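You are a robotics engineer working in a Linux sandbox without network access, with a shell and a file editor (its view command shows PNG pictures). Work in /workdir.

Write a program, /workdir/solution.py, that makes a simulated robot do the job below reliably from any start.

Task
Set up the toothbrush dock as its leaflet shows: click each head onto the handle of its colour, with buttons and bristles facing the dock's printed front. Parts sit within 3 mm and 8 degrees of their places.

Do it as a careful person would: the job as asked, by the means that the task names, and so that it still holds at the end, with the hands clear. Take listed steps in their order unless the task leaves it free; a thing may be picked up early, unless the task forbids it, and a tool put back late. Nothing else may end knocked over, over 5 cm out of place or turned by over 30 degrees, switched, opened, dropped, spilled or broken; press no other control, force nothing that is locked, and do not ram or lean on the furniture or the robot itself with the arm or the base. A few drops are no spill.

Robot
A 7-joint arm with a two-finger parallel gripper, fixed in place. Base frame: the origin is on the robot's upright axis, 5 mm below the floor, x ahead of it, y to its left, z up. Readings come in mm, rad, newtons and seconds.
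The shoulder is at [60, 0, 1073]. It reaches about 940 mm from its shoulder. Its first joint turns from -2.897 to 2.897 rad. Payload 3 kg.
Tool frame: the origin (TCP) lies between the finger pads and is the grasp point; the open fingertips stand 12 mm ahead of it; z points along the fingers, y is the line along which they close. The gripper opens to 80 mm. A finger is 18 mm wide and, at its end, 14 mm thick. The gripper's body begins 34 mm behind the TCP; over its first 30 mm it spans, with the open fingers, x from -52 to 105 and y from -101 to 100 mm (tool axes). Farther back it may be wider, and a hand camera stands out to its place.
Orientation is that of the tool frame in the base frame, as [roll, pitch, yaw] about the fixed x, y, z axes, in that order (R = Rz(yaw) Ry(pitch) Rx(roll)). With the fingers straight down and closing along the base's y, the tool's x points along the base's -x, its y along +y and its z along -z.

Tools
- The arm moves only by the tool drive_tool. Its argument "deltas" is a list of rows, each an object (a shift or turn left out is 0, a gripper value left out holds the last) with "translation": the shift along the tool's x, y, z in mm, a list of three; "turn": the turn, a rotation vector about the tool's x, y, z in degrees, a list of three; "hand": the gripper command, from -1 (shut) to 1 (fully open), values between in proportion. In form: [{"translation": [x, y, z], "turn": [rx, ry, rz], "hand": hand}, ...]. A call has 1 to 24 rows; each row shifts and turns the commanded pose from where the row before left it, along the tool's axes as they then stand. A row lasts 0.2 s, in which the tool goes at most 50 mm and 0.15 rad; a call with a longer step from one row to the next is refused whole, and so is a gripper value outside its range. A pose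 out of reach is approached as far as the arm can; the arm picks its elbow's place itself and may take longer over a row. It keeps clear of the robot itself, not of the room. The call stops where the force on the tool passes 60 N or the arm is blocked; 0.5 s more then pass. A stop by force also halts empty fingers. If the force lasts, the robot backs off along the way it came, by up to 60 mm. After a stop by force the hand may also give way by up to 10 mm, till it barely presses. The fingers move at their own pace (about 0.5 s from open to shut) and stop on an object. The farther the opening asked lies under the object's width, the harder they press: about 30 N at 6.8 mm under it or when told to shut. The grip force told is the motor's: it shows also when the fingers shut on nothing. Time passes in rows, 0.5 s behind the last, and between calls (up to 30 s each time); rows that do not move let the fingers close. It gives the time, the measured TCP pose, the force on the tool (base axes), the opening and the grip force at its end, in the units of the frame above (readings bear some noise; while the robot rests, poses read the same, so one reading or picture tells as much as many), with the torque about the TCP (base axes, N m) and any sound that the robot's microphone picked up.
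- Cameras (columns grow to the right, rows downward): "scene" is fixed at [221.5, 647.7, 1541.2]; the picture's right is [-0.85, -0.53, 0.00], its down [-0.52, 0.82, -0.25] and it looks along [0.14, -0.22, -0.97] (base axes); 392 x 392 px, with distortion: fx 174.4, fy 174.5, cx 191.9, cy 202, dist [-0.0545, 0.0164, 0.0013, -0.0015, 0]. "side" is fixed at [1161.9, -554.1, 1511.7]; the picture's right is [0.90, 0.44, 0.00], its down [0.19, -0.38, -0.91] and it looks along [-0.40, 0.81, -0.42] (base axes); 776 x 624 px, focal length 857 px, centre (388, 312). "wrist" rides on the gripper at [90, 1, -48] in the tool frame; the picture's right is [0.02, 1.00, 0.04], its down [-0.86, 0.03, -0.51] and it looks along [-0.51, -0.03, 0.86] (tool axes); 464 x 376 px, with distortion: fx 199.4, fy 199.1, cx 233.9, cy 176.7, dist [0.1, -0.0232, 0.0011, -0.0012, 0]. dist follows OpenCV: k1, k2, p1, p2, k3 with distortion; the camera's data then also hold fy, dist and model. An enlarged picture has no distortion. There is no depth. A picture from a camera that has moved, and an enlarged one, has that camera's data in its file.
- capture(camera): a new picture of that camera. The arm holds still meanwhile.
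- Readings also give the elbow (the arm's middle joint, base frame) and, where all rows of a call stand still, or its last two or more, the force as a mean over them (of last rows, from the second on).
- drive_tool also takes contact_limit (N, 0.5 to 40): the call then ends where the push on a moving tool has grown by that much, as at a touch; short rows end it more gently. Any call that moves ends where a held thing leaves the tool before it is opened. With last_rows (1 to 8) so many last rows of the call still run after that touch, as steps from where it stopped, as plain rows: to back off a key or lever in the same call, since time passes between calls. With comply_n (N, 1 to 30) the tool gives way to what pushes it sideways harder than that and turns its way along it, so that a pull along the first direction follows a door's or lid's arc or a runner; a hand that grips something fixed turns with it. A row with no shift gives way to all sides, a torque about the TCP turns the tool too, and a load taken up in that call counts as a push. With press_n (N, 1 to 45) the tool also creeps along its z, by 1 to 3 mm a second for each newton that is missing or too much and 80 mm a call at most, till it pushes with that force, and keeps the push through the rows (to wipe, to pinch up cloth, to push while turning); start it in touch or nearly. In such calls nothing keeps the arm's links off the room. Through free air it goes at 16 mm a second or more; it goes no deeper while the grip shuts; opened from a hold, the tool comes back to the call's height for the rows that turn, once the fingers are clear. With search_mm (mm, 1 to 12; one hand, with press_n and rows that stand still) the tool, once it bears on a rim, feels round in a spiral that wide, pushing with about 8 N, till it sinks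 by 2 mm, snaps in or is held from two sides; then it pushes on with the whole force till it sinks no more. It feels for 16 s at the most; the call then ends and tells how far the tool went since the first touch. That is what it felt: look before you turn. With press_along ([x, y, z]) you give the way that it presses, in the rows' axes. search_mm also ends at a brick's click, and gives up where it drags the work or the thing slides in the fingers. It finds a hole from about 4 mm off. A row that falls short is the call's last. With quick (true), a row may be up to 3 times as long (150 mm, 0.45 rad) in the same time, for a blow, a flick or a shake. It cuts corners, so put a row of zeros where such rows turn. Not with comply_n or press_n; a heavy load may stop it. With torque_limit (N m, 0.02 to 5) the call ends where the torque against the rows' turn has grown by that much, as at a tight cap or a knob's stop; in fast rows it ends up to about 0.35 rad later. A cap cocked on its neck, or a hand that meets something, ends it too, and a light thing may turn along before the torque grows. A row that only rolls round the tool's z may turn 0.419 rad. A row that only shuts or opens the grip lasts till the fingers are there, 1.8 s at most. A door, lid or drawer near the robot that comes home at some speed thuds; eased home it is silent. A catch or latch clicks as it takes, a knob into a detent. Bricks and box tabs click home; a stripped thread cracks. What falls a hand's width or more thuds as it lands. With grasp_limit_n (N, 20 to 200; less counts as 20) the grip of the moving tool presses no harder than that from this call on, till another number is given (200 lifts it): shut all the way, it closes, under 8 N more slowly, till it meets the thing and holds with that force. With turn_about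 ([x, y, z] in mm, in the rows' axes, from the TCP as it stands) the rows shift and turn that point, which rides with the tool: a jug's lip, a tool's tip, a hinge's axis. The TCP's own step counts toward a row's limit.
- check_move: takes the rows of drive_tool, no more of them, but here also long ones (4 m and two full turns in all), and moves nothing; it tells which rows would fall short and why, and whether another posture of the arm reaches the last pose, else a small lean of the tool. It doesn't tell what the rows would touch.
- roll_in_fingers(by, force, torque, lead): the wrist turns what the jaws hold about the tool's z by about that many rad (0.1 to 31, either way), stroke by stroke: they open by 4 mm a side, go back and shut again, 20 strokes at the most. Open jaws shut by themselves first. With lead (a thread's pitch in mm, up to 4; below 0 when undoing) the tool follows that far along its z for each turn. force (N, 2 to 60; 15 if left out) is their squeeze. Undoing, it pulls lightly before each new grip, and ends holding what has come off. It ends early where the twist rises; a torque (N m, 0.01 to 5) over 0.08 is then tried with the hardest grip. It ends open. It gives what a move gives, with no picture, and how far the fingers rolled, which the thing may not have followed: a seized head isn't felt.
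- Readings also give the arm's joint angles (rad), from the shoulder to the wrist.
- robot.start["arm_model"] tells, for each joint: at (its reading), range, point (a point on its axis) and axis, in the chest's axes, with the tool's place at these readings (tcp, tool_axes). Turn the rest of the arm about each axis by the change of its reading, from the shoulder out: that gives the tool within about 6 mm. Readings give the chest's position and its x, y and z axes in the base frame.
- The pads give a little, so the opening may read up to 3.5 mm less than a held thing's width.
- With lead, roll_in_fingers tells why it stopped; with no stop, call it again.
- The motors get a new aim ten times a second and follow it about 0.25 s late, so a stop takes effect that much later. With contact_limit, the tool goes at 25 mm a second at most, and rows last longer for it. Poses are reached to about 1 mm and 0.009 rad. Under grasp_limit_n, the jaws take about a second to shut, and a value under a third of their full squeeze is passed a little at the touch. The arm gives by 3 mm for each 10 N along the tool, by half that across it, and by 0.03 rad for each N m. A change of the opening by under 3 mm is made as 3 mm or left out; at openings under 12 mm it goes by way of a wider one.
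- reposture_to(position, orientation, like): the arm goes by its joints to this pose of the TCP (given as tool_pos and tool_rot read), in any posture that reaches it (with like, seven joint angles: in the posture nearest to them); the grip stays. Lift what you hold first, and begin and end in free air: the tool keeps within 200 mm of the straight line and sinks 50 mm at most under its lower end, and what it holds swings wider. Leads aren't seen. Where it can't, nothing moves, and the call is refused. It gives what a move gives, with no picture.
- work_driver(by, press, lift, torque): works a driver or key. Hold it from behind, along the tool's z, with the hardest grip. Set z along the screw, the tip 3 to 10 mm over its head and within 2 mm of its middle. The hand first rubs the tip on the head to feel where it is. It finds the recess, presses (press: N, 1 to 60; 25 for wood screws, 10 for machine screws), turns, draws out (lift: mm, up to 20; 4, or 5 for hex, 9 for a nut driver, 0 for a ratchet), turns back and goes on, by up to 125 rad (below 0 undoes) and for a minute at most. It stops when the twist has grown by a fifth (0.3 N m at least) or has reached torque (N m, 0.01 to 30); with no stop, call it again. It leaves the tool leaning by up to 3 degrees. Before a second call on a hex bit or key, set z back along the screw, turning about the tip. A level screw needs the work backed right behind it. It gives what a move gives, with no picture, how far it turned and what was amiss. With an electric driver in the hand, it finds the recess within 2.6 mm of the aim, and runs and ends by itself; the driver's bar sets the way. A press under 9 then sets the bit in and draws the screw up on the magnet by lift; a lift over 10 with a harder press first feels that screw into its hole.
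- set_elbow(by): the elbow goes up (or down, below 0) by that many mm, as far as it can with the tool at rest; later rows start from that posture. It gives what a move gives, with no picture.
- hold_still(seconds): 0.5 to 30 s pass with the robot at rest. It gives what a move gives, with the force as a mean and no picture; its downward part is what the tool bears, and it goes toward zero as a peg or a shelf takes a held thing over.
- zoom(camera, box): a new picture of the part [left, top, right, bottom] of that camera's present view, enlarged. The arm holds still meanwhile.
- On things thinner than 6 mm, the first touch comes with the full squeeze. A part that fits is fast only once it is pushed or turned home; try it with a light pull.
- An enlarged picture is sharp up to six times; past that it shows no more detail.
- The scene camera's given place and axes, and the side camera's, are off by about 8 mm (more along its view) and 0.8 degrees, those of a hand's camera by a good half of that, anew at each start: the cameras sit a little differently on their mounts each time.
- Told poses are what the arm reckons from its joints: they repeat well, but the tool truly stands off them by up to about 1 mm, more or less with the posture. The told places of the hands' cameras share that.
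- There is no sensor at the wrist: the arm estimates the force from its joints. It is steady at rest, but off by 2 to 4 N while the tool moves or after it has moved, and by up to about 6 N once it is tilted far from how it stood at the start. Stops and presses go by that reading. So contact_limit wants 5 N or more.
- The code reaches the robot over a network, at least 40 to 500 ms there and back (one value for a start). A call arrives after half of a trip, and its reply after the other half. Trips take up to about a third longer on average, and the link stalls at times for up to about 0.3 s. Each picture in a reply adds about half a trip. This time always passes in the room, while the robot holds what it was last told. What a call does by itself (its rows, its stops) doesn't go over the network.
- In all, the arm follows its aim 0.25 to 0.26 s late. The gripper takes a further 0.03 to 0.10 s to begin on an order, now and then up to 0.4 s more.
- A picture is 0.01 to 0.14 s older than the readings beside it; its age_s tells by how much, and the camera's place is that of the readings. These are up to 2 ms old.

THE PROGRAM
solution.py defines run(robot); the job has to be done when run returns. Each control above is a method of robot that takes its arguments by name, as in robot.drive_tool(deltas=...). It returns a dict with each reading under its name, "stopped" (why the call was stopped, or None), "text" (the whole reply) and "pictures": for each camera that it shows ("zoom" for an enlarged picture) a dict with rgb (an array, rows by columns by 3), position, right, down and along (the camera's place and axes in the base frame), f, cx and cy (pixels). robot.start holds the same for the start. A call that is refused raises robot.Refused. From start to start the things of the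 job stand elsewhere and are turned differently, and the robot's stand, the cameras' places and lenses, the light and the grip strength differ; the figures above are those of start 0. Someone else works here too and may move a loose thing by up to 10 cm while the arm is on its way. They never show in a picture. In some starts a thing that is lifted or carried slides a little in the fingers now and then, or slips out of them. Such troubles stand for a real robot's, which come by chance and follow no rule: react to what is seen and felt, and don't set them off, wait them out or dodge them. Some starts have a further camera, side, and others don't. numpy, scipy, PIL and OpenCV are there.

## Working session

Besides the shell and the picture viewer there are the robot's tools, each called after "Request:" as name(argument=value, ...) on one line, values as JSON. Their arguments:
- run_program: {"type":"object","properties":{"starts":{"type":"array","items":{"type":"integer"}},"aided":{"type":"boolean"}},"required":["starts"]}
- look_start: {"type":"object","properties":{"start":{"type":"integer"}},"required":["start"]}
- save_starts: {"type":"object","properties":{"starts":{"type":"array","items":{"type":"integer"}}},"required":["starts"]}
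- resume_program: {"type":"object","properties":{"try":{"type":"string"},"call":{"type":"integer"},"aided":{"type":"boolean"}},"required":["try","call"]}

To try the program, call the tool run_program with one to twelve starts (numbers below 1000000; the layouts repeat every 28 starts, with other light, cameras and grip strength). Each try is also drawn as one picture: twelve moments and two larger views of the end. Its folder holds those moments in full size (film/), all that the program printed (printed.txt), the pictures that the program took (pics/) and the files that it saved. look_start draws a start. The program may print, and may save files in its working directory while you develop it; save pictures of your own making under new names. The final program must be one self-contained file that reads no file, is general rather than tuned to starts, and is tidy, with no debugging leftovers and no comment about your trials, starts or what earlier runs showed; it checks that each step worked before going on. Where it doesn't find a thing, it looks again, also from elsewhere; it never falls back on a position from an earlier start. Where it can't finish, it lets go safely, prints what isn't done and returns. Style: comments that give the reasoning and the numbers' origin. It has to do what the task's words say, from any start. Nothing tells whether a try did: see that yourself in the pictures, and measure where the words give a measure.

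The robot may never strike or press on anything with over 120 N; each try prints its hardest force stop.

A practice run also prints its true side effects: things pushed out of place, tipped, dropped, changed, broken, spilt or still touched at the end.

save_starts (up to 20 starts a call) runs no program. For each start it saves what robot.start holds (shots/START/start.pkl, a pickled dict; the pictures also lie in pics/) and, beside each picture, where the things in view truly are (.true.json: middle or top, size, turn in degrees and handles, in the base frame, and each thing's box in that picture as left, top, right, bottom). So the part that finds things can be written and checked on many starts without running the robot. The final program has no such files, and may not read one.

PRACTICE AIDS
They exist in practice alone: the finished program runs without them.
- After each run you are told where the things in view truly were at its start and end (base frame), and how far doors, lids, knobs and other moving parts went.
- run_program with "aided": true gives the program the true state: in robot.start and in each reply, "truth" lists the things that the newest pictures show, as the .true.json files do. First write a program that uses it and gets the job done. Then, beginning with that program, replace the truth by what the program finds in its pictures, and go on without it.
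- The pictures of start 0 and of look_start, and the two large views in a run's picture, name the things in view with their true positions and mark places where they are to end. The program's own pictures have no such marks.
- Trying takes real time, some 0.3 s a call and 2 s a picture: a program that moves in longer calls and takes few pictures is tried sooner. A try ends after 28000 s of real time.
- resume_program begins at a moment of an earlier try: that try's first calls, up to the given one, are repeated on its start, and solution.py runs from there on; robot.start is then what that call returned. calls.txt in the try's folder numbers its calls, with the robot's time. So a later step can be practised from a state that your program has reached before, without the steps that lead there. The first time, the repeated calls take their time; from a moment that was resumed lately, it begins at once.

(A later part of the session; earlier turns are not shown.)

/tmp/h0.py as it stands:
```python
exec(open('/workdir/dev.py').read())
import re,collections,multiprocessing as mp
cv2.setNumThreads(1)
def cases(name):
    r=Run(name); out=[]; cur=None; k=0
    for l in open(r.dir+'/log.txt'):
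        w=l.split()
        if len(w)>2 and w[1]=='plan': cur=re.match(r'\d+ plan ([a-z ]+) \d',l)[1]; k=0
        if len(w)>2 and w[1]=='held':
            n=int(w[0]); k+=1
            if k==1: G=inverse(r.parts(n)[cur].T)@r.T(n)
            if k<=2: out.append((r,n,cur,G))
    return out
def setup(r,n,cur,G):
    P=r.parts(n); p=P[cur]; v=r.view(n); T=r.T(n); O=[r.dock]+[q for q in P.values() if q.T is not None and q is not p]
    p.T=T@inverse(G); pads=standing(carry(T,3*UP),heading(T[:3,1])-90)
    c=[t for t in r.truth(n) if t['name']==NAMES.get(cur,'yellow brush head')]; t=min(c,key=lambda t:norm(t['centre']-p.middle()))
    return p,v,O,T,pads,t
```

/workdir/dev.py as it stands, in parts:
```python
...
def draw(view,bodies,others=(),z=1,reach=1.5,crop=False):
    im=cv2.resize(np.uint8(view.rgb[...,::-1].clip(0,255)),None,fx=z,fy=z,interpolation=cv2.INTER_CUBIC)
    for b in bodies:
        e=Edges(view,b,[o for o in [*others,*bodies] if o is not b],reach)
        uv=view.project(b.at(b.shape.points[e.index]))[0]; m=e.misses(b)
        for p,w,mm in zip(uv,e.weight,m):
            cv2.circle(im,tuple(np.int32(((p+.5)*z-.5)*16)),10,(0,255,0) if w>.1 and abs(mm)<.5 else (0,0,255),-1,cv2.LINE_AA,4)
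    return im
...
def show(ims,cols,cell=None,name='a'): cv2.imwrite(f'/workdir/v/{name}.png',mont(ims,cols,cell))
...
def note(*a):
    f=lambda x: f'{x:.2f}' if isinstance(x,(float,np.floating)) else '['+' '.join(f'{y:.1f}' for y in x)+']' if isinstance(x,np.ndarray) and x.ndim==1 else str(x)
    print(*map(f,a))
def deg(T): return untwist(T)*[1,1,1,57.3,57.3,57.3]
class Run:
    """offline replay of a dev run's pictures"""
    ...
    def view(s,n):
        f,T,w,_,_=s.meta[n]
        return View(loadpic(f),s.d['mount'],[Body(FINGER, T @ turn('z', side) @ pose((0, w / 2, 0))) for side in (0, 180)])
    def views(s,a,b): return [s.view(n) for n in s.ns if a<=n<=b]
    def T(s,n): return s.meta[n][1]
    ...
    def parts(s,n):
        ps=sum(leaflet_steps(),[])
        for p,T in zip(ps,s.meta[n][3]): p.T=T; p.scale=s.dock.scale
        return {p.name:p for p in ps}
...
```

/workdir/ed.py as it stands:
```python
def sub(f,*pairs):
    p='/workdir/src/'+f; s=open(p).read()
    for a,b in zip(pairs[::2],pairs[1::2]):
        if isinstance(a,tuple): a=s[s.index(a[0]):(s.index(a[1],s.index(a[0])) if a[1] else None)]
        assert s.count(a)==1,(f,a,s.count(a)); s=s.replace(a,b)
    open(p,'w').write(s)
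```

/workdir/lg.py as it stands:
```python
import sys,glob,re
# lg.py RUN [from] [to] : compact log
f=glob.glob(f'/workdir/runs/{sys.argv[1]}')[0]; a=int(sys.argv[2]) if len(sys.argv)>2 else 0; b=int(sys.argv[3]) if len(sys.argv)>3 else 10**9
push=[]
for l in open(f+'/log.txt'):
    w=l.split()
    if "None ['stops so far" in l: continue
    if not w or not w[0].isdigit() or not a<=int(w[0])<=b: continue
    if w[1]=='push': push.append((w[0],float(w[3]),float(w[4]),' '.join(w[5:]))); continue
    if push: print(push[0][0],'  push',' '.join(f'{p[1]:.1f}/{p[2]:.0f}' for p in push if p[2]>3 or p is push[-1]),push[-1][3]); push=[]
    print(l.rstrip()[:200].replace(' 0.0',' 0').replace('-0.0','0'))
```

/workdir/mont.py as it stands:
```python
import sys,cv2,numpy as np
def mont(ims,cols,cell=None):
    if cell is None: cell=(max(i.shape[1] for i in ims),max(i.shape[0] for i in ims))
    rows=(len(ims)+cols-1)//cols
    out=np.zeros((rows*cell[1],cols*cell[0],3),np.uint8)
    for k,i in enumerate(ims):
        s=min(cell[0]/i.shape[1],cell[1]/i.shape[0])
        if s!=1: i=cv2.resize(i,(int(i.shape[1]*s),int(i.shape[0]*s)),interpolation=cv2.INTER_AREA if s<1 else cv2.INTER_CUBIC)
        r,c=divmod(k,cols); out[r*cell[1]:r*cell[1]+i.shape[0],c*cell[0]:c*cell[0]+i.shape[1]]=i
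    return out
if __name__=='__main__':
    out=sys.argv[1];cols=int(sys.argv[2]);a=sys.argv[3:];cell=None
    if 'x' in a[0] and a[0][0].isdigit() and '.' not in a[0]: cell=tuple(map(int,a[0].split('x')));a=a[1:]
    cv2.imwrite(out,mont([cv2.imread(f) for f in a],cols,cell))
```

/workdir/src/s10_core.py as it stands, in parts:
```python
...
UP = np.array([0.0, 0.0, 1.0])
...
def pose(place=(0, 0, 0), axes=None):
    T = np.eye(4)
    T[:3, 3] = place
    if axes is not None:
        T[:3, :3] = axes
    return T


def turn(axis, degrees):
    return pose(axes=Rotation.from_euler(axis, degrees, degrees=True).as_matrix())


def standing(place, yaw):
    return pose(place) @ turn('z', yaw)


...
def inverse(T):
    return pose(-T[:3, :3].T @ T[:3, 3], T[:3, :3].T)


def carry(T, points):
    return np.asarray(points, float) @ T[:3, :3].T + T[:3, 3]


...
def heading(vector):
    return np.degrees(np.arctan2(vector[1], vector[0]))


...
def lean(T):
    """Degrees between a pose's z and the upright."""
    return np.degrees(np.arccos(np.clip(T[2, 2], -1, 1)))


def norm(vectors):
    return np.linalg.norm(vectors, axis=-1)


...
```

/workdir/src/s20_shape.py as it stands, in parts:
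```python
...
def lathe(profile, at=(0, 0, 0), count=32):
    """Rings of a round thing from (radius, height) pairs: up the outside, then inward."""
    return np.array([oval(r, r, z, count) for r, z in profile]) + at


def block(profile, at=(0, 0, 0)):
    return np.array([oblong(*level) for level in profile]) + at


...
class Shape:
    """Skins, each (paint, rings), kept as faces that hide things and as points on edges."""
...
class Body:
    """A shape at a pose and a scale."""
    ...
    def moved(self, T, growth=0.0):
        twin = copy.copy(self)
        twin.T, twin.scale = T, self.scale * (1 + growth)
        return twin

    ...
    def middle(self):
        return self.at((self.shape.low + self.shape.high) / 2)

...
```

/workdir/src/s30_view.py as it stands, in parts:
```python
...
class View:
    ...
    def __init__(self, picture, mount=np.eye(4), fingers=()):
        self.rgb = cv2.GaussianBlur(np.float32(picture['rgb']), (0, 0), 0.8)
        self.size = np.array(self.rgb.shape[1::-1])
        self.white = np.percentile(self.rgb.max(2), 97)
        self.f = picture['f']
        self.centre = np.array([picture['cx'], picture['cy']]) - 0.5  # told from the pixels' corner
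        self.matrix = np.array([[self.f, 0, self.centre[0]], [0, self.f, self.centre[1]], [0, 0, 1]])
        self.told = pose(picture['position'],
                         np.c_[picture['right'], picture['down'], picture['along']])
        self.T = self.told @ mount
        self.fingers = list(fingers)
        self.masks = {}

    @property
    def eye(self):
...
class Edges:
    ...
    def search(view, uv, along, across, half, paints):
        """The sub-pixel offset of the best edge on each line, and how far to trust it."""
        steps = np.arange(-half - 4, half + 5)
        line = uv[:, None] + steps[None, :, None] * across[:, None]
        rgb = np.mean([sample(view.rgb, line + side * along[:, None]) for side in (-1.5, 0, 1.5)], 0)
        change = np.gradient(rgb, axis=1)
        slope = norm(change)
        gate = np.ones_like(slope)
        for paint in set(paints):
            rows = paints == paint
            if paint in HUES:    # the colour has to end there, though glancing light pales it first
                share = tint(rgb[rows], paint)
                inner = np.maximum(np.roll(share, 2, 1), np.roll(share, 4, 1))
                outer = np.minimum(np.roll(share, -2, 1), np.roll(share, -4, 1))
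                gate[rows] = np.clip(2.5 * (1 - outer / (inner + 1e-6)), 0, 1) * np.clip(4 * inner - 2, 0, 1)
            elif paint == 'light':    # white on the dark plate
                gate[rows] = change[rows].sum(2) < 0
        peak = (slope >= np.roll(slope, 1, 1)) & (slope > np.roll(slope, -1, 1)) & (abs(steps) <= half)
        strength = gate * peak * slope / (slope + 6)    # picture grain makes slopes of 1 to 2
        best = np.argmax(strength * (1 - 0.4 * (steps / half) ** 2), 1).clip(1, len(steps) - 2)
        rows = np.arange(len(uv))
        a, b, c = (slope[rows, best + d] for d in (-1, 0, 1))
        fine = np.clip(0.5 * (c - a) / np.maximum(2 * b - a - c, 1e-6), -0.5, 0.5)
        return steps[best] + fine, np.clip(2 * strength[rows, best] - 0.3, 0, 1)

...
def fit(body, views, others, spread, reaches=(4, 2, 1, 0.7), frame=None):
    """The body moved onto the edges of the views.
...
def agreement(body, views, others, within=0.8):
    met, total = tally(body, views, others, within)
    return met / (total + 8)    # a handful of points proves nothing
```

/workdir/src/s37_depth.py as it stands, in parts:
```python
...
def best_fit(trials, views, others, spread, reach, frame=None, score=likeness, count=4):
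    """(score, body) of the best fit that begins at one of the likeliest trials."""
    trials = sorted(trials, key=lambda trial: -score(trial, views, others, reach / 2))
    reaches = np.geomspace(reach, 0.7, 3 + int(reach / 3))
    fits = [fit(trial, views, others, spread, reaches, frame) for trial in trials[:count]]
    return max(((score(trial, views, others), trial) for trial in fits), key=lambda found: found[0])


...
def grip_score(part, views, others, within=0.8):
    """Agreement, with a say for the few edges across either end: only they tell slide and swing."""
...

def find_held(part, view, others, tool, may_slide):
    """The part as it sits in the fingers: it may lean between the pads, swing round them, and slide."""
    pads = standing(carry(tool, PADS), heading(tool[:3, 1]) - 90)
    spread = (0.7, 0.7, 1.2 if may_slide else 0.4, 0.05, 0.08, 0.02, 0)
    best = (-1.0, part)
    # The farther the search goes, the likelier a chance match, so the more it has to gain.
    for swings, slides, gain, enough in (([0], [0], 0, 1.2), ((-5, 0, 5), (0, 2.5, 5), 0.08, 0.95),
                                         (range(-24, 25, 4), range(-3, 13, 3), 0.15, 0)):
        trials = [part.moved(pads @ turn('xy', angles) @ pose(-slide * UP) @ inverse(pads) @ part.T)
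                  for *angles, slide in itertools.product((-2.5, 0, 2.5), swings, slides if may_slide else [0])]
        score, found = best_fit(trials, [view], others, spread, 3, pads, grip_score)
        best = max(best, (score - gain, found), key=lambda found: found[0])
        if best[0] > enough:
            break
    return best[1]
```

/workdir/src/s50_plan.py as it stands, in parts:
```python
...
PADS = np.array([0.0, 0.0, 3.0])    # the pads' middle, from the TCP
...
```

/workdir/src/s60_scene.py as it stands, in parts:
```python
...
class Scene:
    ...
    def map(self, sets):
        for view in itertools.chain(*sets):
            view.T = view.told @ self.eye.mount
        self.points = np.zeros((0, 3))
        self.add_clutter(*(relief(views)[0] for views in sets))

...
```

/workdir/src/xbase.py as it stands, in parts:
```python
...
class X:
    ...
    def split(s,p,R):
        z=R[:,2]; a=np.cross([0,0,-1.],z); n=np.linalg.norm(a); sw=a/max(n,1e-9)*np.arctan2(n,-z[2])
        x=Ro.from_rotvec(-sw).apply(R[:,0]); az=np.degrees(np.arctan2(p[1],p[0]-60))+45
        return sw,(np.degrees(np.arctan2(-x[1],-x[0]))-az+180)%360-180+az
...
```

```bash
cd /workdir && cat > /tmp/k.py <<'EOF'
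import glob,re,collections
D=collections.defaultdict(list)
for d in sorted(glob.glob('/workdir/runs/01[34]*')):
    name=None;k=0
    for l in open(d+'/log.txt'):
        m=re.match(r'\d+ plan (.*?) \d+ \S+ \[(\S+) (\S+) (\S+) (\S+)',l)
        if m: name=m[1].split()[-1]; g=[float(x) for x in m.groups()[1:]]
        if ' shut ' in l: k=0
        m=re.match(r'(\d+)  held \[(.*?)\] (\S+) err (\S+) (\S+) (\S+) yaw \S+ tilt (\d+)/(\d+)',l)
        if m:
            v=[float(x) for x in m[2].split()]
            if k==0: D[name+('' if name not in('head','cover','box') else ' faces' if abs(g[0])%180<1 else ' sides')].append([f"{m[7]}/{m[8]}"])
            elif k==1: D[name+('' if name not in('head','cover','box') else ' faces' if abs(g[0])%180<1 else ' sides')][-1].append(f"{m[7]}/{m[8]}")
            k+=1
for n,v in D.items(): print(n,' '.join('>'.join(x) for x in v))
EOF
python3 /tmp/k.py; python3 lg.py 014_start13 190 312 | cut -c1-130 | grep -v base; cat /tmp/h.py | head -40
```

```text
head sides 0/0>0/0 1/1>0/0 0/0>0/1 1/1>0/1 1/0>1/0 1/1>1/2 1/1>1/1 0/0>1/1 0/0>0/0
head faces 2/2>0/1 2/3>1/1 4/4>0/1 2/2>0/1 1/1>1/1 1/1>1/1 1/1>1/0 1/1>0/0 1/1>0/1 0/0>0/0 3/4>0/0 2/3>0/0 4/3>0/1 3/3>0/1 2/2>1/0 4/4>0/0 2/3>1/1 4/5>1/1 0/1>1/0 1/1>0/1 1/1>0/0 2/2>0/1 1/2>1/1 2/2>0/0 0/1>1/1 1/1>1/1 4/4>0/0 4/4>1/0 3/4>0/1 3/3>1/1 4/4>0/1 1/2>0/1 1/2>2/2 2/3>0/0 1/1>0/1 1/1>0/0
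cover sides 1/0>0/1 0/0>1/0
tube 1/0>0/1 1/1>1/1 2/1>0/1 1/1>1/2 8/1>1/8 1/1>1/2 1/1>1/1 2/1>0/1 2/2>1/3 1/0>1/1 2/1>1/1
box sides 1/0>7/1 1/0>0/0 5/0>0/5 1/0>1/1 1/0>6/1
cup 1/1>1/0 0/0>1/1 2/1>5/1 0/0>1/0 0/0>5/1 1/0>5/1 1/1>5/0 0/0>5/0 2/1>5/0 0/0>0/0 1/0>0/0 1/0>1/2
handle 0/1>0/0 0/0>0/0 0/1>1/1 1/1>1/1 1/0>1/0 2/2>1/0 1/1>0/0 0/0>0/0 15/3>1/14 1/1>1/1 1/0>0/1 1/1>0/0 2/3>1/1 0/0>0/0 1/0>0/0 3/3>0/1 1/0>0/1 1/1>0/0 1/1>0/1
cover faces 2/0>0/1 1/0>5/1 1/0>0/1 2/0>1/3 1/0>1/0 1/1>1/0 1/0>0/0 1/1>0/1
box faces 1/0>1/1 1/0>1/0 2/0>2/2 0/0>1/0 1/0>0/1 1/0>0/1 0/0>1/0 1/0>0/1 1/0>1/1 1/0>0/1 2/0>2/3
192  held [-0.1 0.4 0 0.4 0.1 -0.1] 0.80 err 2.8 -2.9 -2.5 yaw -0 tilt 1/8 10.50 25.10
198   push 12.0/5 11.9/10 11.8/14 [1.4 -0.3]
204  held [-1.4 -0.1 -0.1 0 0.8 0] 0.82 err 2.1 -2.4 -2.3 yaw -1 tilt 1/9 10.50 25.00
207  held [0.9 -0.2 0 -0.1 -0.5 -0.1] 0.78 err 2.7 -2.7 -2.4 yaw -1 tilt 0/9 10.50 24.80
213   push 11.9/6 11.9/11 11.8/15 [1.0 -0.7]
219  held [-0.7 -0.6 0 -0.2 0.4 0] 0.79 err 2.2 -3.0 -2.6 yaw -1 tilt 0/9 10.50 24.60
222  held [0.7 0.3 0 0.2 -0.3 0] 0.76 err 2.8 -2.4 -2.2 yaw -1 tilt 1/9 10.50 24.90
228   push 11.8/6 11.8/9 11.7/14 11.5/19 [1.8 -0.3]
235  held [-0.6 -0.8 0 -0.4 0.4 0.1] 0.81 err 1.9 -2.5 -2.9 yaw -1 tilt 1/10 10.50 25.30
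238  held [-1.1 -0.2 0 -0.1 0.6 -0.1] 0.75 err 2.4 -3.4 -2.9 yaw -1 tilt 1/10 10.50 24.90
244   push 12.2/5 12.0/10 12.0/15 [0.6 -0.1]
250  held [-1.0 0.4 0 0.2 0.5 -0.1] 0.80 err 2.8 -3.0 -3.0 yaw -0 tilt 0/10 10.50 24.60
253  held [-0.3 -0.3 0 -0.3 0.2 -0.1] 0.80 err 2.2 -3.0 -2.6 yaw -1 tilt 1/9 10.50 24.90
259   push 11.9/5 11.8/9 11.7/13 11.6/18 [1.0 -0.7]
266  held [0.8 -0.3 0 -0.2 -0.4 -0.1] 0.81 err 2.2 -3.3 -3.0 yaw -1 tilt 0/10 10.50 25.00
269  held [-3.3 -0.1 0 -0.1 1.8 0] 0.78 err 2.5 -2.9 -2.8 yaw -0 tilt 2/11 10.50 24.90
275   push 11.7/7 11.7/12 11.7/17 [1.2 0.1]
280 TROUBLE the toothpaste tube does not go into its place
285 dock anew 0.75 [660.4 173.1 819.7]
285  review toothpaste tube 0.41 402.51
285 plan toothpaste tube 1 7.41 [0.5 25.9 0.1 0.1 102.1] [-20.0 -33.0 20.0]
288  held [1.5 -0.7 0.2 -0.3 -0.8 0.1] 0.81 err -2.4 3.6 -2.8 yaw -1 tilt 1/9 10.50 24.90
291  held [0.1 0.1 0.1 0.1 -0.1 0] 0.85 err -2.4 2.9 -2.5 yaw -1 tilt 0/10 10.50 24.90
297   push -0.9/3 -1.0/12 [0.3 0.1]
301 plan toothpaste tube 44 4.43 [0.0 30.0 0 0 95.9] [128.0 -22.0 20.0]
304 MOVED toothpaste tube 12.81 [623.0 158.0 909.0] [631.0 152.0 901.0] 138.00 0 tcp [622.2 161.1 984.9]
305  see [-0.6 -0.5 0.2 0 0 -0.3] 0.48 err -9.3 9.5 -0.1 yaw -1 tilt 0/0
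308  see [-3.4 -0.1 0.5 0 0 1.7] 0.32 err -6.7 7.3 0.4 yaw 1 tilt 0/0
309 TROUBLE the toothpaste tube is no longer where it was
exec(open('/tmp/h0.py').read())
def one(name):
    res=[]
    for c in cases(name):
        p,v,O,T,pads,t=setup(*c); row=[]
        if name=='011_start0' and 'handle' in p.name: p.T=p.T@pose(-3.9*UP)
        if name=='012_start1' and 'tube' in p.name: p.T=p.T@pose(-1.7*UP)
        for sl,sw in ((0,0),(3,2),(7,-3),(0,10)):
            f=find_held(p.moved(pads@turn('y',sw)@pose(sl*UP*(not p.taper))@inverse(pads)@p.T),v,O,T); row.append(norm(f.middle()-t['centre']))
        res.append((p.name.split()[-1],name,c[1],np.array(row)))
    return res
with mp.Pool(2) as pool: R=sum(pool.map(one,['011_start0','011_start1','012_start1','012_start2','012_start3','012_start6'],1),[])
for k in sorted({r[0] for r in R}):
    E=np.array([r[3] for r in R if r[0]==k]); note(k,len(E),'median',np.median(E,0),'bad',(E>2).sum(0),[(*r[1:3],round(r[3][0],1)) for r in R if r[0]==k and r[3][0]>2])
```

```bash
cd /workdir && grep -H "held.*tilt \(15/3\|8/1\|7/1\|5/0\|5/1\|6/1\)" runs/01[34]*/log.txt | cut -c6-120; cat > /tmp/k.py <<'EOF'
exec(open('/workdir/dev.py').read())
ims=[]
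import re
hl=[(d.split('/')[-2],int(l.split()[0])) for d in glob.glob('/workdir/runs/01[34]*/log.txt') for l in open(d) if 'held' in l and 'tilt 15/3' in l][0]
for name,n in (('014_start3',306),('014_start9',276),('014_start13',189),hl):
    r=Run(name); P=[p for p in r.parts(n).values() if p.T is not None]; p=min(P,key=lambda p:norm(p.middle()-r.T(n)[:3,3])); v=r.view(n); O=[r.dock]+[q for q in P if q is not p]
    f=find_held(p,v,O,r.T(n),not p.tapered); note(p.name,grip_score(p,[v],O),agreement(p,[v],O),grip_score(f,[v],O),agreement(f,[v],O),deg(inverse(p.T)@f.T))
    ims.append(draw(v,[p],O,z=1.3))
show(ims,2)
EOF
python3 /tmp/k.py
```

```text
013_start2/log.txt:244  held [1.3 -4.3 0.3 -6.9 -2.0 0.5] 0.79 err -0.4 -2.1 0.6 yaw 0 tilt 7/1 36.90 34.30
013_start2/log.txt:257  held [1.4 -4.4 0.4 -7.0 -2.3 0.2] 0.79 err -0.6 -2.1 0.5 yaw 1 tilt 7/1 36.90 33.20
014_start11/log.txt:184  held [-6.7 0.3 -0.0 0.2 5.5 -0.0] 0.80 err 2.5 -1.4 -2.1 yaw -0 tilt 5/1 31.40 24.70
014_start11/log.txt:266  held [-1.4 3.1 0.5 4.2 2.4 0.2] 0.80 err 0.0 -1.1 -0.9 yaw 1 tilt 5/0 35.30 30.20
014_start11/log.txt:313  held [7.2 1.0 -2.6 0.7 -5.5 -0.1] 0.67 err 3.0 0.4 -3.1 yaw -22 tilt 5/1 51.70 17.20
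014_start12/log.txt:435  held [28.3 -17.0 7.3 -7.8 -13.1 0.1] 0.53 err 3.1 -16.1 19.0 yaw -29 tilt 15/3 3.50 29.70
014_start13/log.txt:189  held [13.5 -0.3 0.8 -0.0 -7.6 0.1] 0.73 err 2.2 -2.6 -1.7 yaw -0 tilt 8/1 10.50 25.10
014_start13/log.txt:414  held [-1.4 -3.6 0.5 -4.9 2.1 -0.3] 0.83 err -1.1 -1.3 0.5 yaw 0 tilt 6/1 40.50 25.10
014_start13/log.txt:427  held [-0.2 -3.5 0.5 -4.6 0.3 -0.0] 0.84 err -1.7 -0.4 0.5 yaw -1 tilt 5/1 40.50 24.90
014_start13/log.txt:472  held [-5.8 3.2 -3.9 2.5 4.5 0.0] 0.71 err 2.6 0.3 -4.1 yaw -21 tilt 5/1 59.70 19.10
014_start3/log.txt:306  held [5.9 3.0 -1.6 2.6 -5.0 0.0] 0.75 err 2.2 1.8 -1.5 yaw 1 tilt 5/1 55.80 20.90
014_start3/log.txt:387  held [3.6 -4.3 -0.5 -3.8 -3.3 0.1] 0.77 err 1.7 1.6 -0.7 yaw 13 tilt 5/0 55.80 20.60
014_start3/log.txt:402  held [4.6 -4.7 -1.9 -4.1 -4.0 0.2] 0.76 err 1.5 1.8 -1.5 yaw 13 tilt 6/1 55.80 21.20
014_start3/log.txt:489  held [-5.1 -3.0 -1.8 -2.7 4.2 0.0] 0.77 err 1.9 2.5 -1.2 yaw 13 tilt 5/0 54.20 21.30
014_start3/log.txt:567  held [4.8 4.3 -1.9 3.8 -4.1 0.1] 0.77 err 2.0 2.3 -1.3 yaw -18 tilt 5/0 54.60 21.00
014_start3/log.txt:582  held [5.0 4.1 -2.0 3.5 -4.2 0.2] 0.76 err 2.2 2.1 -1.2 yaw -17 tilt 5/0 54.60 21.20
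cup 0.50 0.59 0.89 0.75 [5.9 3.0 -1.6 2.6 -5.0 0.0]
floss box 1.04 0.87 1.04 0.87 [0.4 1.6 0.4 2.4 -0.5 0.0]
toothpaste tube 0.21 0.41 0.73 0.72 [13.4 -0.3 0.9 0.0 -7.6 0.1]
pink handle -0.03 0.17 0.49 0.49 [27.5 -16.2 4.1 -7.3 -12.4 -0.0]
```

View /workdir/v/a.png

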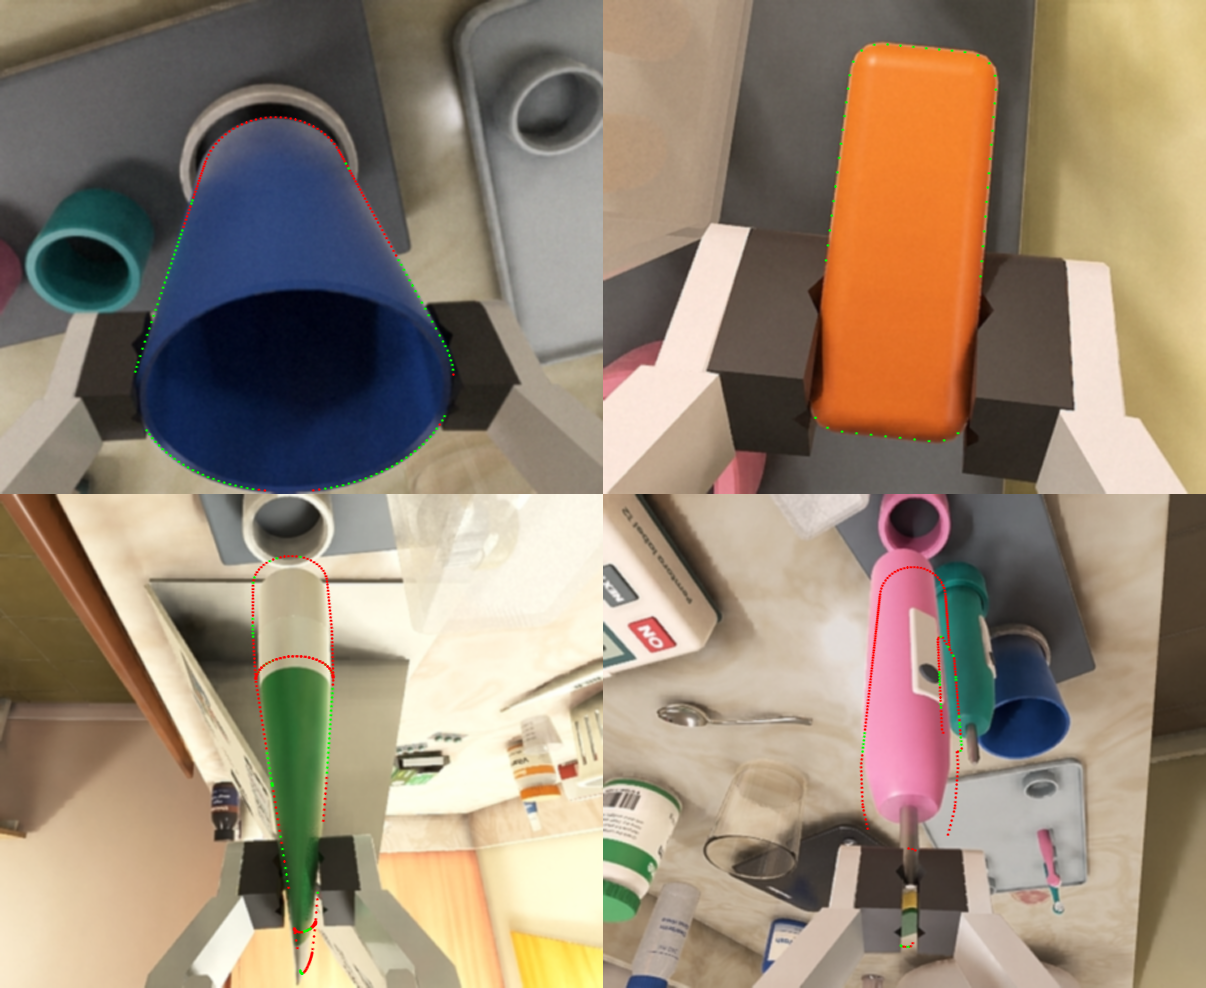

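```bash
cd /workdir && cat > /tmp/k.py <<'EOF'
import glob,re,collections
D=collections.defaultdict(list)
for d in sorted(glob.glob('/workdir/runs/01[234]*')):
    name=None;k=0
    for l in open(d+'/log.txt'):
        m=re.match(r'\d+ plan (.*?) \d+ \S+ \[(\S+) (\S+) (\S+) (\S+) (\S+)\]',l)
        if m: name=m[1].split()[-1]; g=[float(x) for x in m.groups()[1:]]
        if ' shut ' in l: k=0; w=l.split()
        m=re.match(r'(\d+)  held \[(.*?)\] (\S+) err (\S+) (\S+) (\S+) yaw \S+ tilt (\d+)/(\d+) (\S+) (\S+)',l)
        if m:
            if k==0 and (name in('tube',) or abs(float(w[2])-float(m[9]))>.25): D[name].append(f"{d[-10:]} t{g[1]:.0f} z{g[4]:.0f} w {w[2]}>{m[9]} F {w[4]}>{m[10]} dz {m[2].split()[2]} errz {m[6]} {m[7]}/{m[8]}")
            k+=1
for n,v in D.items(): print(n); print('\n'.join(v))
EOF
python3 /tmp/k.py; python3 lg.py 014_start12 420 470 | cut -c1-130 | grep -v base; cat /tmp/h0.py
```

```text
tube
012_start1 t10 z90 w 10.10>9.60 F 20.60>18.20 dz -8.0 errz -5.6 8/1
012_start2 t20 z88 w 10.60>10.60 F 16.50>16.40 dz -3.1 errz -3.1 5/0
012_start3 t20 z90 w 10.50>10.50 F 21.10>21.20 dz -3.3 errz -2.4 5/0
012_start6 t-10 z86 w 9.90>9.90 F 18.70>18.80 dz 0.1 errz -0.3 1/1
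013_start2 t20 z88 w 9.90>9.90 F 23.80>23.40 dz -0.1 errz 0.7 1/0
013_start4 t20 z94 w 10.90>10.90 F 17.90>17.70 dz -0.2 errz 0.6 1/1
14_start11 t10 z84 w 9.90>9.70 F 23.20>22.70 dz 0.1 errz -0.8 2/1
14_start12 t20 z86 w 10.50>10.50 F 15.30>16.30 dz 0.1 errz -0.5 1/1
14_start13 t30 z96 w 12.20>10.50 F 16.70>25.10 dz 0.8 errz -1.7 8/1
14_start13 t30 z96 w 12.20>12.20 F 16.90>17.60 dz 0.1 errz -0.2 1/1
014_start3 t20 z90 w 10.70>10.70 F 20.80>21.20 dz 0.0 errz 0.8 1/1
014_start5 t20 z94 w 11.60>11.60 F 19.00>19.40 dz 0.1 errz -0.8 2/1
014_start7 t20 z83 w 10.40>9.40 F 20.40>20.80 dz 0.9 errz -0.7 2/2
014_start8 t0 z85 w 9.90>9.90 F 21.40>21.30 dz -0.0 errz 0.2 1/0
014_start9 t20 z93 w 11.50>11.50 F 18.50>18.10 dz 0.0 errz 0.3 2/1
head
012_start6 t0 z56 w 11.30>11.00 F 65.10>65.20 dz -0.7 errz 0.6 1/2
014_start9 t-10 z61 w 12.60>12.30 F 50.10>49.40 dz -0.1 errz -1.0 1/1
handle
012_start6 t10 z107 w 21.80>21.50 F 65.20>64.50 dz -0.0 errz 0.1 1/1
14_start11 t10 z104 w 21.30>20.70 F 50.60>50.20 dz -0.0 errz -0.8 2/2
14_start12 t10 z108 w 21.80>3.50 F 30.00>29.70 dz 7.3 errz 19.0 15/3
14_start13 t10 z119 w 25.40>18.10 F 24.40>25.20 dz -0.1 errz -2.7 1/0
14_start13 t10 z119 w 24.80>24.00 F 24.80>25.10 dz 0.1 errz 1.5 2/3
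014_start7 t0 z104 w 21.80>21.30 F 21.40>21.20 dz 0.1 errz -1.0 3/3
cover
014_start5 t-30 z78 w 35.10>35.40 F 25.70>27.10 dz -4.3 errz -7.2 1/1
420 plan pink handle 170 3.41 [150.0 10.0 0 0 107.7] [10.0 10.0 20.0]
425  see [-0.4 0.1 0.1 0 0 -0.1] 0.89 err 0 0.3 0.1 yaw 1 tilt 0/0
428  see [0 0 0 0 0 0] 0.83 err 0.1 0.3 0.1 yaw 1 tilt 0/0
431  shut 21.80 25.00 30.00
435  held [28.3 -17.0 7.3 -7.8 -13.1 0.1] 0.53 err 3.1 -16.1 19.0 yaw -29 tilt 15/3 3.50 29.70
438  held [-1.3 0.2 0 0.2 0.5 0] 0.42 err 4.6 -19.9 14.5 yaw -30 tilt 1/14 3.50 29.90
444   push 15.4/5 15.0/9 14.3/13 11.7/13 10.9/16 [2.5 -1.7]
453  held [-22.5 12.7 2.7 5.9 10.3 0] 0.48 err 2.1 -7.9 11.7 yaw -31 tilt 12/13 3.50 30.40
455 !! stopped in row 7: the force on the tool changed by as much as was asked; the commanded pose now lies on the row's line, as 
457  held [-7.4 4.2 0.2 1.9 3.0 0] 0.70 err 1.1 -3.0 3.4 yaw -31 tilt 5/3 3.50 29.90
460  held [0.3 0 -0.1 0.1 -0.2 0] 0.65 err 0.7 -2.2 2.8 yaw -31 tilt 1/0 3.50 30.20
exec(open('/workdir/dev.py').read())
import re,collections,multiprocessing as mp
cv2.setNumThreads(1)
def cases(name):
    r=Run(name); out=[]; cur=None; k=0
    for l in open(r.dir+'/log.txt'):
        w=l.split()
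        if len(w)>2 and w[1]=='plan': cur=re.match(r'\d+ plan ([a-z ]+) \d',l)[1]; k=0
        if len(w)>2 and w[1]=='held':
            n=int(w[0]); k+=1
            if k==1: G=inverse(r.parts(n)[cur].T)@r.T(n)
            if k<=2: out.append((r,n,cur,G))
    return out
def setup(r,n,cur,G):
    P=r.parts(n); p=P[cur]; v=r.view(n); T=r.T(n); O=[r.dock]+[q for q in P.values() if q.T is not None and q is not p]
    p.T=T@inverse(G); pads=standing(carry(T,3*UP),heading(T[:3,1])-90)
    c=[t for t in r.truth(n) if t['name']==NAMES.get(cur,'yellow brush head')]; t=min(c,key=lambda t:norm(t['centre']-p.middle()))
    return p,v,O,T,pads,t
```

```bash
cd /workdir && python3 - <<'EOF'
from ed import sub
sub('s37_depth.py',("def find_held(",None),
'''def find_held(part, view, others, tool, slides, wobbly):
    """The part as it sits in the fingers, from where it is expected.

    One view hardly tells a slide from a swing round the pads. A part that hangs under them
    has no cause to swing, so a swing has to fit the picture much better to be believed."""
    pads = standing(carry(tool, PADS), heading(tool[:3, 1]) - 90)
    best = (-1.0, part)
    for swings, drops, gain, enough in (([0], [0], 0, 1.1), ([0], slides, 0.12, 0.6),
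                                        (range(-24, 25, 4), slides, 0.4, 0)):
        free = wobbly or len(swings) > 1
        spread = (0.7, 0.7, 1.2 if len(slides) > 1 else 0.4, 0.05 * free, 0.06 * free, 0.02, 0)
        trials = [part.moved(pads @ turn('xy', angles) @ pose(-drop * UP) @ inverse(pads) @ part.T)
                  for *angles, drop in itertools.product((-2.5, 0, 2.5) if free else [0], swings, drops)]
        score, found = best_fit(trials, [view], others, spread, 3, pads, grip_score)
        best = max(best, (score - gain, found), key=lambda found: found[0])
        if best[0] > enough:
            break
    return best[1]


''')
EOF
cat > /tmp/h.py <<'EOF'
exec(open('/tmp/h0.py').read())
def one(name):
    res=[]
    for c in cases(name):
        p,v,O,T,pads,t=setup(*c); row=[]; n=c[1]
        if name=='011_start0' and 'handle' in p.name: p.T=p.T@pose(-3.9*UP)
        if name=='012_start1' and 'tube' in p.name: p.T=p.T@pose(-1.7*UP)
        if name=='014_start13' and n in(189,192): p.T=p.T@pose(5.7*UP)
        if name=='014_start13' and n in(288,291) or name=='014_start12' and n in (435,438): continue
        for sl,sw in ((0,0),(3,0),(7,0),(0,10)):
            f=find_held(p.moved(pads@turn('y',sw)@pose(sl*UP*(not p.tapered))@inverse(pads)@p.T),v,O,T,[0] if p.tapered else range(0,13,3),p.stand is not None)
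            row.append((norm(f.middle()-t['centre']),abs(lean(f.T)-t['tilt'])))
        res.append((p.name.split()[-1],name[1:3]+'_'+name[9:],n,np.array(row)))
    return res
with mp.Pool(2) as pool: R=sum(pool.map(one,['011_start0','012_start1','012_start2','012_start3','012_start6']+[os.path.basename(d) for d in glob.glob('/workdir/runs/01[34]*')],1),[])
for k in sorted({r[0] for r in R}):
    E=np.array([r[3] for r in R if r[0]==k]); note(k,len(E),'median',np.median(E[...,0],0),'bad',(E>[2,2.5]).any(2).sum(0),[f'{r[1]} {r[2]} {r[3][0][0]:.1f} {r[3][0][1]:.0f}' for r in R if r[0]==k and (r[3][0]>[2,2.5]).any()][:8])
EOF
time python3 /tmp/h.py
```

```text
box 48 median [0.9 1.1 1.3 2.1] bad [5.0 10.0 9.0 31.0] ['12_2 242 2.3 6', '14_7 253 2.1 0', '14_11 266 1.4 5', '14_11 269 4.1 0', '13_2 244 5.4 20']
cover 30 median [1.0 1.0 1.4 4.8] bad [4.0 6.0 10.0 22.0] ['12_2 173 5.2 0', '12_2 176 4.2 0', '14_11 184 2.5 0', '13_2 173 4.2 0']
cup 34 median [0.9 1.1 1.0 1.2] bad [1.0 5.0 6.0 10.0] ['14_3 489 3.3 5']
handle 46 median [1.2 1.2 1.2 4.5] bad [7.0 7.0 7.0 28.0] ['14_5 300 2.5 0', '13_4 396 2.0 1', '13_4 435 2.1 0', '14_13 504 2.6 1', '14_13 507 2.2 1', '14_11 343 2.4 1', '14_11 346 2.5 1']
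head 124 median [1.0 1.1 1.1 1.7] bad [3.0 10.0 12.0 54.0] ['14_5 73 2.1 1', '13_4 515 2.2 0', '14_7 133 2.2 1']
tube 32 median [1.3 1.3 1.3 1.3] bad [3.0 3.0 3.0 8.0] ['14_13 189 4.8 0', '14_13 192 3.7 1', '14_7 211 2.4 2']
real	7m32.945s
user	14m51.498s
sys	0m0.383s
```

```bash
cd /workdir && cat > /tmp/k.py <<'EOF'
exec(open('/tmp/h0.py').read())
ims=[]
for name,n in (('013_start2',244),('014_start11',269),('013_start2',173),('014_start11',184),('014_start13',189),('014_start11',346)):
    c=[c for c in cases(name) if c[1]==n][0]; p,v,O,T,pads,t=setup(*c)
    if n==189: p.T=p.T@pose(5.7*UP)
    f=find_held(p,v,O,T,[0] if p.tapered else range(0,13,3),p.stand is not None); note(p.name,p.middle()-t['centre'],t['tilt'],grip_score(p,[v],O),agreement(p,[v],O),grip_score(f,[v],O),agreement(f,[v],O),deg(inverse(p.T)@f.T))
    ims.append(draw(v,[p],O,z=1.1))
show(ims,3)
EOF
python3 /tmp/k.py
```

```text
floss box [0.1 -0.1 0.2] 1 0.43 0.50 1.07 0.79 [1.4 -12.8 2.5 -21.0 -2.2 0.2]
floss box [-0.0 0.6 -1.3] 5 0.49 0.53 1.12 0.84 [-0.1 0.9 -2.7 0.0 -0.0 0.0]
cover [0.2 1.2 -0.6] 0 0.91 0.78 0.90 0.77 [-0.2 0.6 -3.1 0.0 -0.0 -0.0]
cover [0.2 0.5 -2.3] 1 0.86 0.83 1.11 0.88 [-0.4 0.4 -0.2 0.0 0.0 -0.4]
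toothpaste tube [-1.8 1.5 3.6] 1 0.17 0.36 0.40 0.53 [-1.9 -1.9 -0.0 -1.1 1.1 0.0]
teal handle [-2.9 -0.7 -1.6] 0 0.57 0.77 0.85 0.83 [1.6 1.8 0.1 1.0 -0.8 0.1]
```

View /workdir/v/a.png

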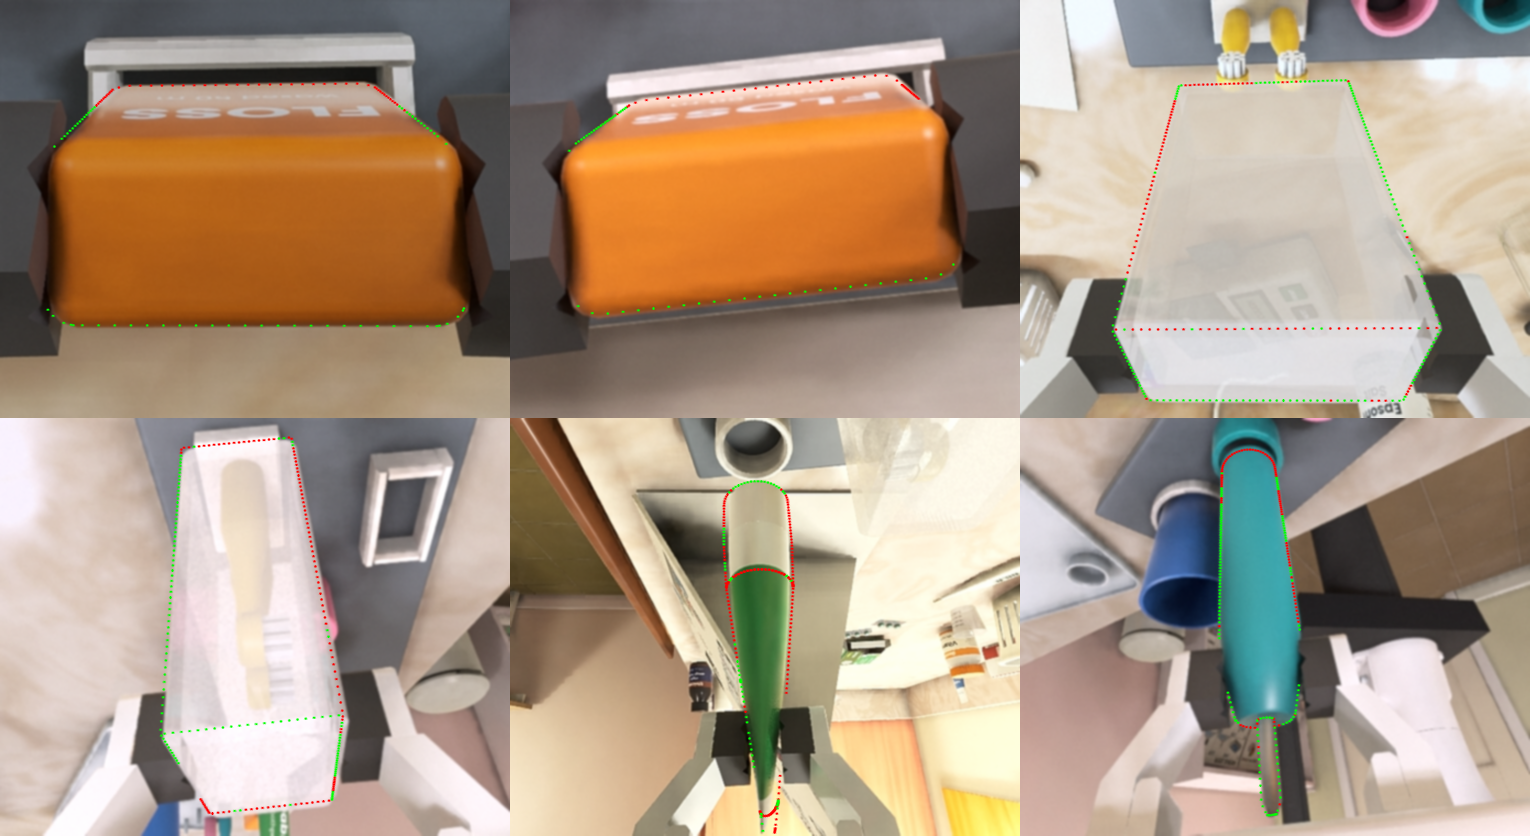

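```bash
cd /workdir && python3 - <<'EOF'
from ed import sub
sub('s30_view.py',"        self.masks = {}\n","        self.masks = {}\n        self.benefit = 0.0    # the worth of an edge that lacks the colour it should have\n",
"strength = gate * peak *","strength = np.maximum(gate, view.benefit) * peak *",
"slope / (slope + 6)    # picture grain makes slopes of 1 to 2","slope / (slope + 6)    # grain makes slopes of 1 to 2")
sub('s37_depth.py',("    best = (-1.0, part)\n    for swings, drops",None),
'''    view = copy.copy(view)
    view.benefit = 0.45    # its sides show at a glancing angle, at which they mirror what is behind
    best = (-1.0, part)
    for swings, drops, reach, gain, enough in (([0], [0], 1, 0, 1.25), ([0], [0], 3, 0, 1.1), ([0], slides, 3, 0.12, 0.7),
                                               (range(-24, 25, 4), slides, 3, 0.35, 0)):
        free = wobbly or len(swings) > 1
        spread = (0.7, 0.7, 1.2 if len(slides) > 1 else 0.4, 0.05 * free, 0.06 * free, 0.02, 0)
        trials = [part.moved(pads @ turn('xy', angles) @ pose(-drop * UP) @ inverse(pads) @ part.T)
                  for *angles, drop in itertools.product((-2.5, 0, 2.5) if free else [0], swings, drops)]
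        score, found = best_fit(trials, [view], others, spread, reach, pads, grip_score)
        best = max(best, (score - gain, found), key=lambda found: found[0])
        if best[0] > enough:
            break
    return best


''')
EOF
sed -i 's/p.stand is not None)$/p.stand is not None)[1]/; s/pose(5.7\*UP)/pose(2.1*UP)/; s/((0,0),(3,0),(7,0),(0,10))/((0,0),(4,0),(8,0))/' /tmp/h.py; sed -i 's/^    res=\[\]$/    res=[]; np.seterr(all="ignore")/' /tmp/h.py; time python3 /tmp/h.py
```

```text
box 48 median [0.9 1.1 1.2] bad [2.0 4.0 5.0] ['14_7 253 2.1 0', '14_11 269 4.1 0']
cover 30 median [1.0 1.1 1.5] bad [5.0 7.0 11.0] ['12_2 173 5.2 0', '12_2 176 2.2 0', '14_11 181 3.4 0', '14_11 184 2.5 0', '13_2 173 4.2 0']
cup 34 median [1.0 1.0 1.0] bad [0.0 3.0 2.0] []
handle 46 median [1.2 1.2 1.2] bad [7.0 7.0 7.0] ['14_5 300 2.5 0', '13_4 396 2.0 1', '13_4 435 2.1 0', '14_13 504 2.6 1', '14_13 507 2.2 1', '14_11 343 2.4 1', '14_11 346 2.5 1']
head 124 median [1.0 1.2 1.4] bad [3.0 24.0 21.0] ['14_5 73 2.2 1', '13_4 515 2.2 0', '14_7 133 2.2 1']
tube 32 median [1.2 1.2 1.2] bad [2.0 2.0 2.0] ['14_13 192 0.7 3', '14_7 211 2.4 2']
real	3m8.660s
user	6m12.370s
sys	0m0.274s
```

```bash
cd /workdir && cat > /tmp/k.py <<'EOF'
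exec(open('/tmp/h0.py').read())
S=collections.defaultdict(list)
for name in [os.path.basename(d) for d in sorted(glob.glob('/workdir/runs/01[34]*'))]:
    r=Run(name)
    for what in ('cover','cup'):
      ns=[int(l.split()[0]) for l in open(r.dir+'/log.txt') if f'inspect {what}' in l]
      if not ns or (name,what)==('014_start3','cup'): continue
      n=ns[0]; V=r.views(n-4,n); P=r.parts(n); p=P[what]; O=[q for q in P.values() if q.T is not None and q is not p]
      dock=fit(r.dock,V,O+[p],(2,2,2,0,0,.005,0),(3,1.5,.8)); T=dock.T@pose(np.multiply(p.seat,dock.scale))
      if what=='cover': C={(h,w):Shape(('any', block([(26.5+w, 14.5+w, h-2), (26.5+w, 14.5+w, 0), (28+w, 16+w, 0), (28+w, 16+w, h), (0, 0, h)])), creases=True) for h in (80,81,82) for w in (-.4,0,.5)}
      else: C={(h,a,b):Shape(('blue', lathe([(0, 0), (a, 0), (b, h), (0, h)], count=48))) for h in (70,71,72) for a in (22.5,23,24) for b in (27.8,28.3)}
      for k,sh in C.items():
        b=fit(Body(sh,T,p.scale),V,O+[dock],(1.5,1.5,0,0,0,.03,0),(2,1,.7)); S[what,k].append(agreement(b,V,O+[dock],.4))
for w in ('cover','cup'): print([(k[1],round(float(np.mean(v)),3)) for k,v in sorted(S.items(),key=lambda kv:-np.mean(kv[1])) if k[0]==w][:9])
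EOF
python3 /tmp/k.py; cat runs/014_start13/calls.txt | sed -n 604,608p; python3 lg.py 014_start13 590 610 | cut -c1-150; python3 lg.py 014_start10 160 176| cut -c1-150
```

```text
[((81, 0), 0.714), ((82, -0.4), 0.699), ((82, 0), 0.678), ((81, 0.5), 0.666), ((81, -0.4), 0.654), ((80, 0), 0.646), ((80, 0.5), 0.62), ((80, -0.4), 0.596), ((82, 0.5), 0.571)]
[((72, 24, 28.3), 0.835), ((71, 24, 28.3), 0.8), ((72, 23, 28.3), 0.768), ((72, 24, 27.8), 0.764), ((72, 22.5, 28.3), 0.749), ((72, 23, 27.8), 0.739), ((71, 23, 28.3), 0.724), ((72, 22.5, 27.8), 0.708), ((71, 22.5, 28.3), 0.682)]
604 1015.0 s drive_tool
605 1020.5 s drive_tool
606 1022.8 s drive_tool
607 1025.4 s drive_tool
608 1030.9 s drive_tool
590   push 1.7/4 1.7/10 [0.5 0.5]
603 inspect teal handle 2 1.27 0.71 1.58 err 0.2 -0.1 -0.1 yaw 0 tilt 0/0
603 inspect pink handle 2 1.18 0.67 0.18 err -0.1 0.2 0 yaw -0 tilt 0/0
603 plan teal head 79 3.10 [-180.0 0 0 -3.1 62.9] [-45.0 10.0 142.0]
606 !! None ['out of reach, approached as far as the arm can: row 8 (row 8: joint 1 at its end (1 is at the shoulder); short by 20.0 mm and 0 rad)']
606 TROUBLE a move ended early (out of reach)
160   push 0.6/4 0.6/9 0.6/13 [0.7 0.2]
171 inspect right yellow head 2 1.21 0.63 0.16 err 0.7 0.9 1.4 yaw 1 tilt 0/0
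171 inspect left yellow head 2 1.23 0.22 0.69 err 0.3 1.3 1.5 yaw 2 tilt 0/0
171 plan cover 10 9.84 [90.0 -10.0 0 0 77.4] [-112.0 0 28.0]
175  review pink handle 00 49.49
175 TROUBLE something near the cover has been moved
```

```bash
cd /workdir && cat > /tmp/k.py <<'EOF'
exec(open('/workdir/dev.py').read())
for s in range(14):
    st=pickle.load(open(f'shots/{s}/start.pkl','rb')); print(s,np.array(st['tool_pos']).round(0),np.array(st['joint angles']),np.array(st['elbow']).round(0))
m=st['arm_model']; print(np.array(m['range']).tolist()); print(np.array(m['point']).round(0).tolist(),np.array(m['axis']).round(2).tolist())
r=Run('014_start10'); P=[p for p in r.parts(175).values() if p.T is not None]
ims=[draw(r.view(175),P,[r.dock],reach=5)]+[cv2.imread(sorted(glob.glob(f'runs/{n}/film/*'))[k]) for n,k in (('014_start13',-1),('014_start13',-4))]
show(ims,3)
EOF
python3 /tmp/k.py
```

```text
0 [ 381.  352. 1134.] [ 0.8  -0.26  0.03  2.19  0.01  1.21  0.83] [  58.    1. 1400.]
1 [-119.  470. 1134.] [ 1.34 -0.21  0.56  2.1   0.12  1.22  1.84] [  19.   14. 1397.]
2 [ 333.  347. 1115.] [ 0.88 -0.35  0.03  2.33  0.01  1.16  0.9 ] [  38.  -23. 1398.]
3 [ 138.  461. 1089.] [ 1.36 -0.25  0.04  2.3   0.01  1.09  1.4 ] [  57.    1. 1400.]
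4 [ 175.  472. 1113.] [ 1.3  -0.21  0.03  2.2   0.01  1.16  1.33] [  61.   13. 1399.]
5 [ 431.  324. 1110.] [ 0.71 -0.19  0.01  2.19  0.    1.15  0.72] [  75.   14. 1399.]
6 [ 117.  404. 1131.] [ 1.34 -0.47  0.08  2.39  0.04  1.22  1.4 ] [  38.  -66. 1392.]
7 [ 349.  152. 1097.] [ 0.45 -0.73  0.03  2.67  0.02  1.21  0.46] [ -76.  -63. 1363.]
8 [ 181.  405. 1072.] [ 1.26 -0.38  0.02  2.46  0.01  1.05  1.27] [  46.  -37. 1397.]
9 [-105.  452. 1091.] [ 1.25 -0.27  0.63  2.25  0.17  1.11  1.78] [   8.   -2. 1395.]
10 [ 305.  382. 1129.] [ 0.99 -0.32  0.01  2.27  0.    1.2   1.  ] [  47.  -18. 1399.]
11 [  57.  384. 1085.] [ 1.25 -0.55  0.3   2.55  0.17  1.12  1.43] [   6.  -84. 1384.]
12 [ 400.  274. 1113.] [ 0.64 -0.37  0.04  2.35  0.01  1.16  0.67] [  29.  -19. 1398.]
13 [ 350.  437. 1079.] [ 0.98 -0.07  0.01  2.14  0.    1.08  0.98] [  92.   49. 1394.]
[[-2.86234, 2.86234], [-1.72788, 1.72788], [-2.86234, 2.86234], [0.10472, 3.03687], [-2.86234, 2.86234], [-0.57596, 3.12414], [-3.64774, 2.07694]]
[[60.0, 0.0, 0.0], [60.0, 0.0, 0.0], [47.0, -19.0, 315.0], [92.0, 49.0, 321.0], [301.0, 364.0, 213.0], [301.0, 364.0, 213.0], [350.0, 437.0, 106.0]] [[0.0, 0.0, 1.0], [-0.83, 0.56, 0.0], [-0.04, -0.06, 1.0], [-0.83, 0.55, -0.0], [0.49, 0.73, -0.47], [-0.83, 0.55, 0.0], [0.0, -0.0, -1.0]]
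```

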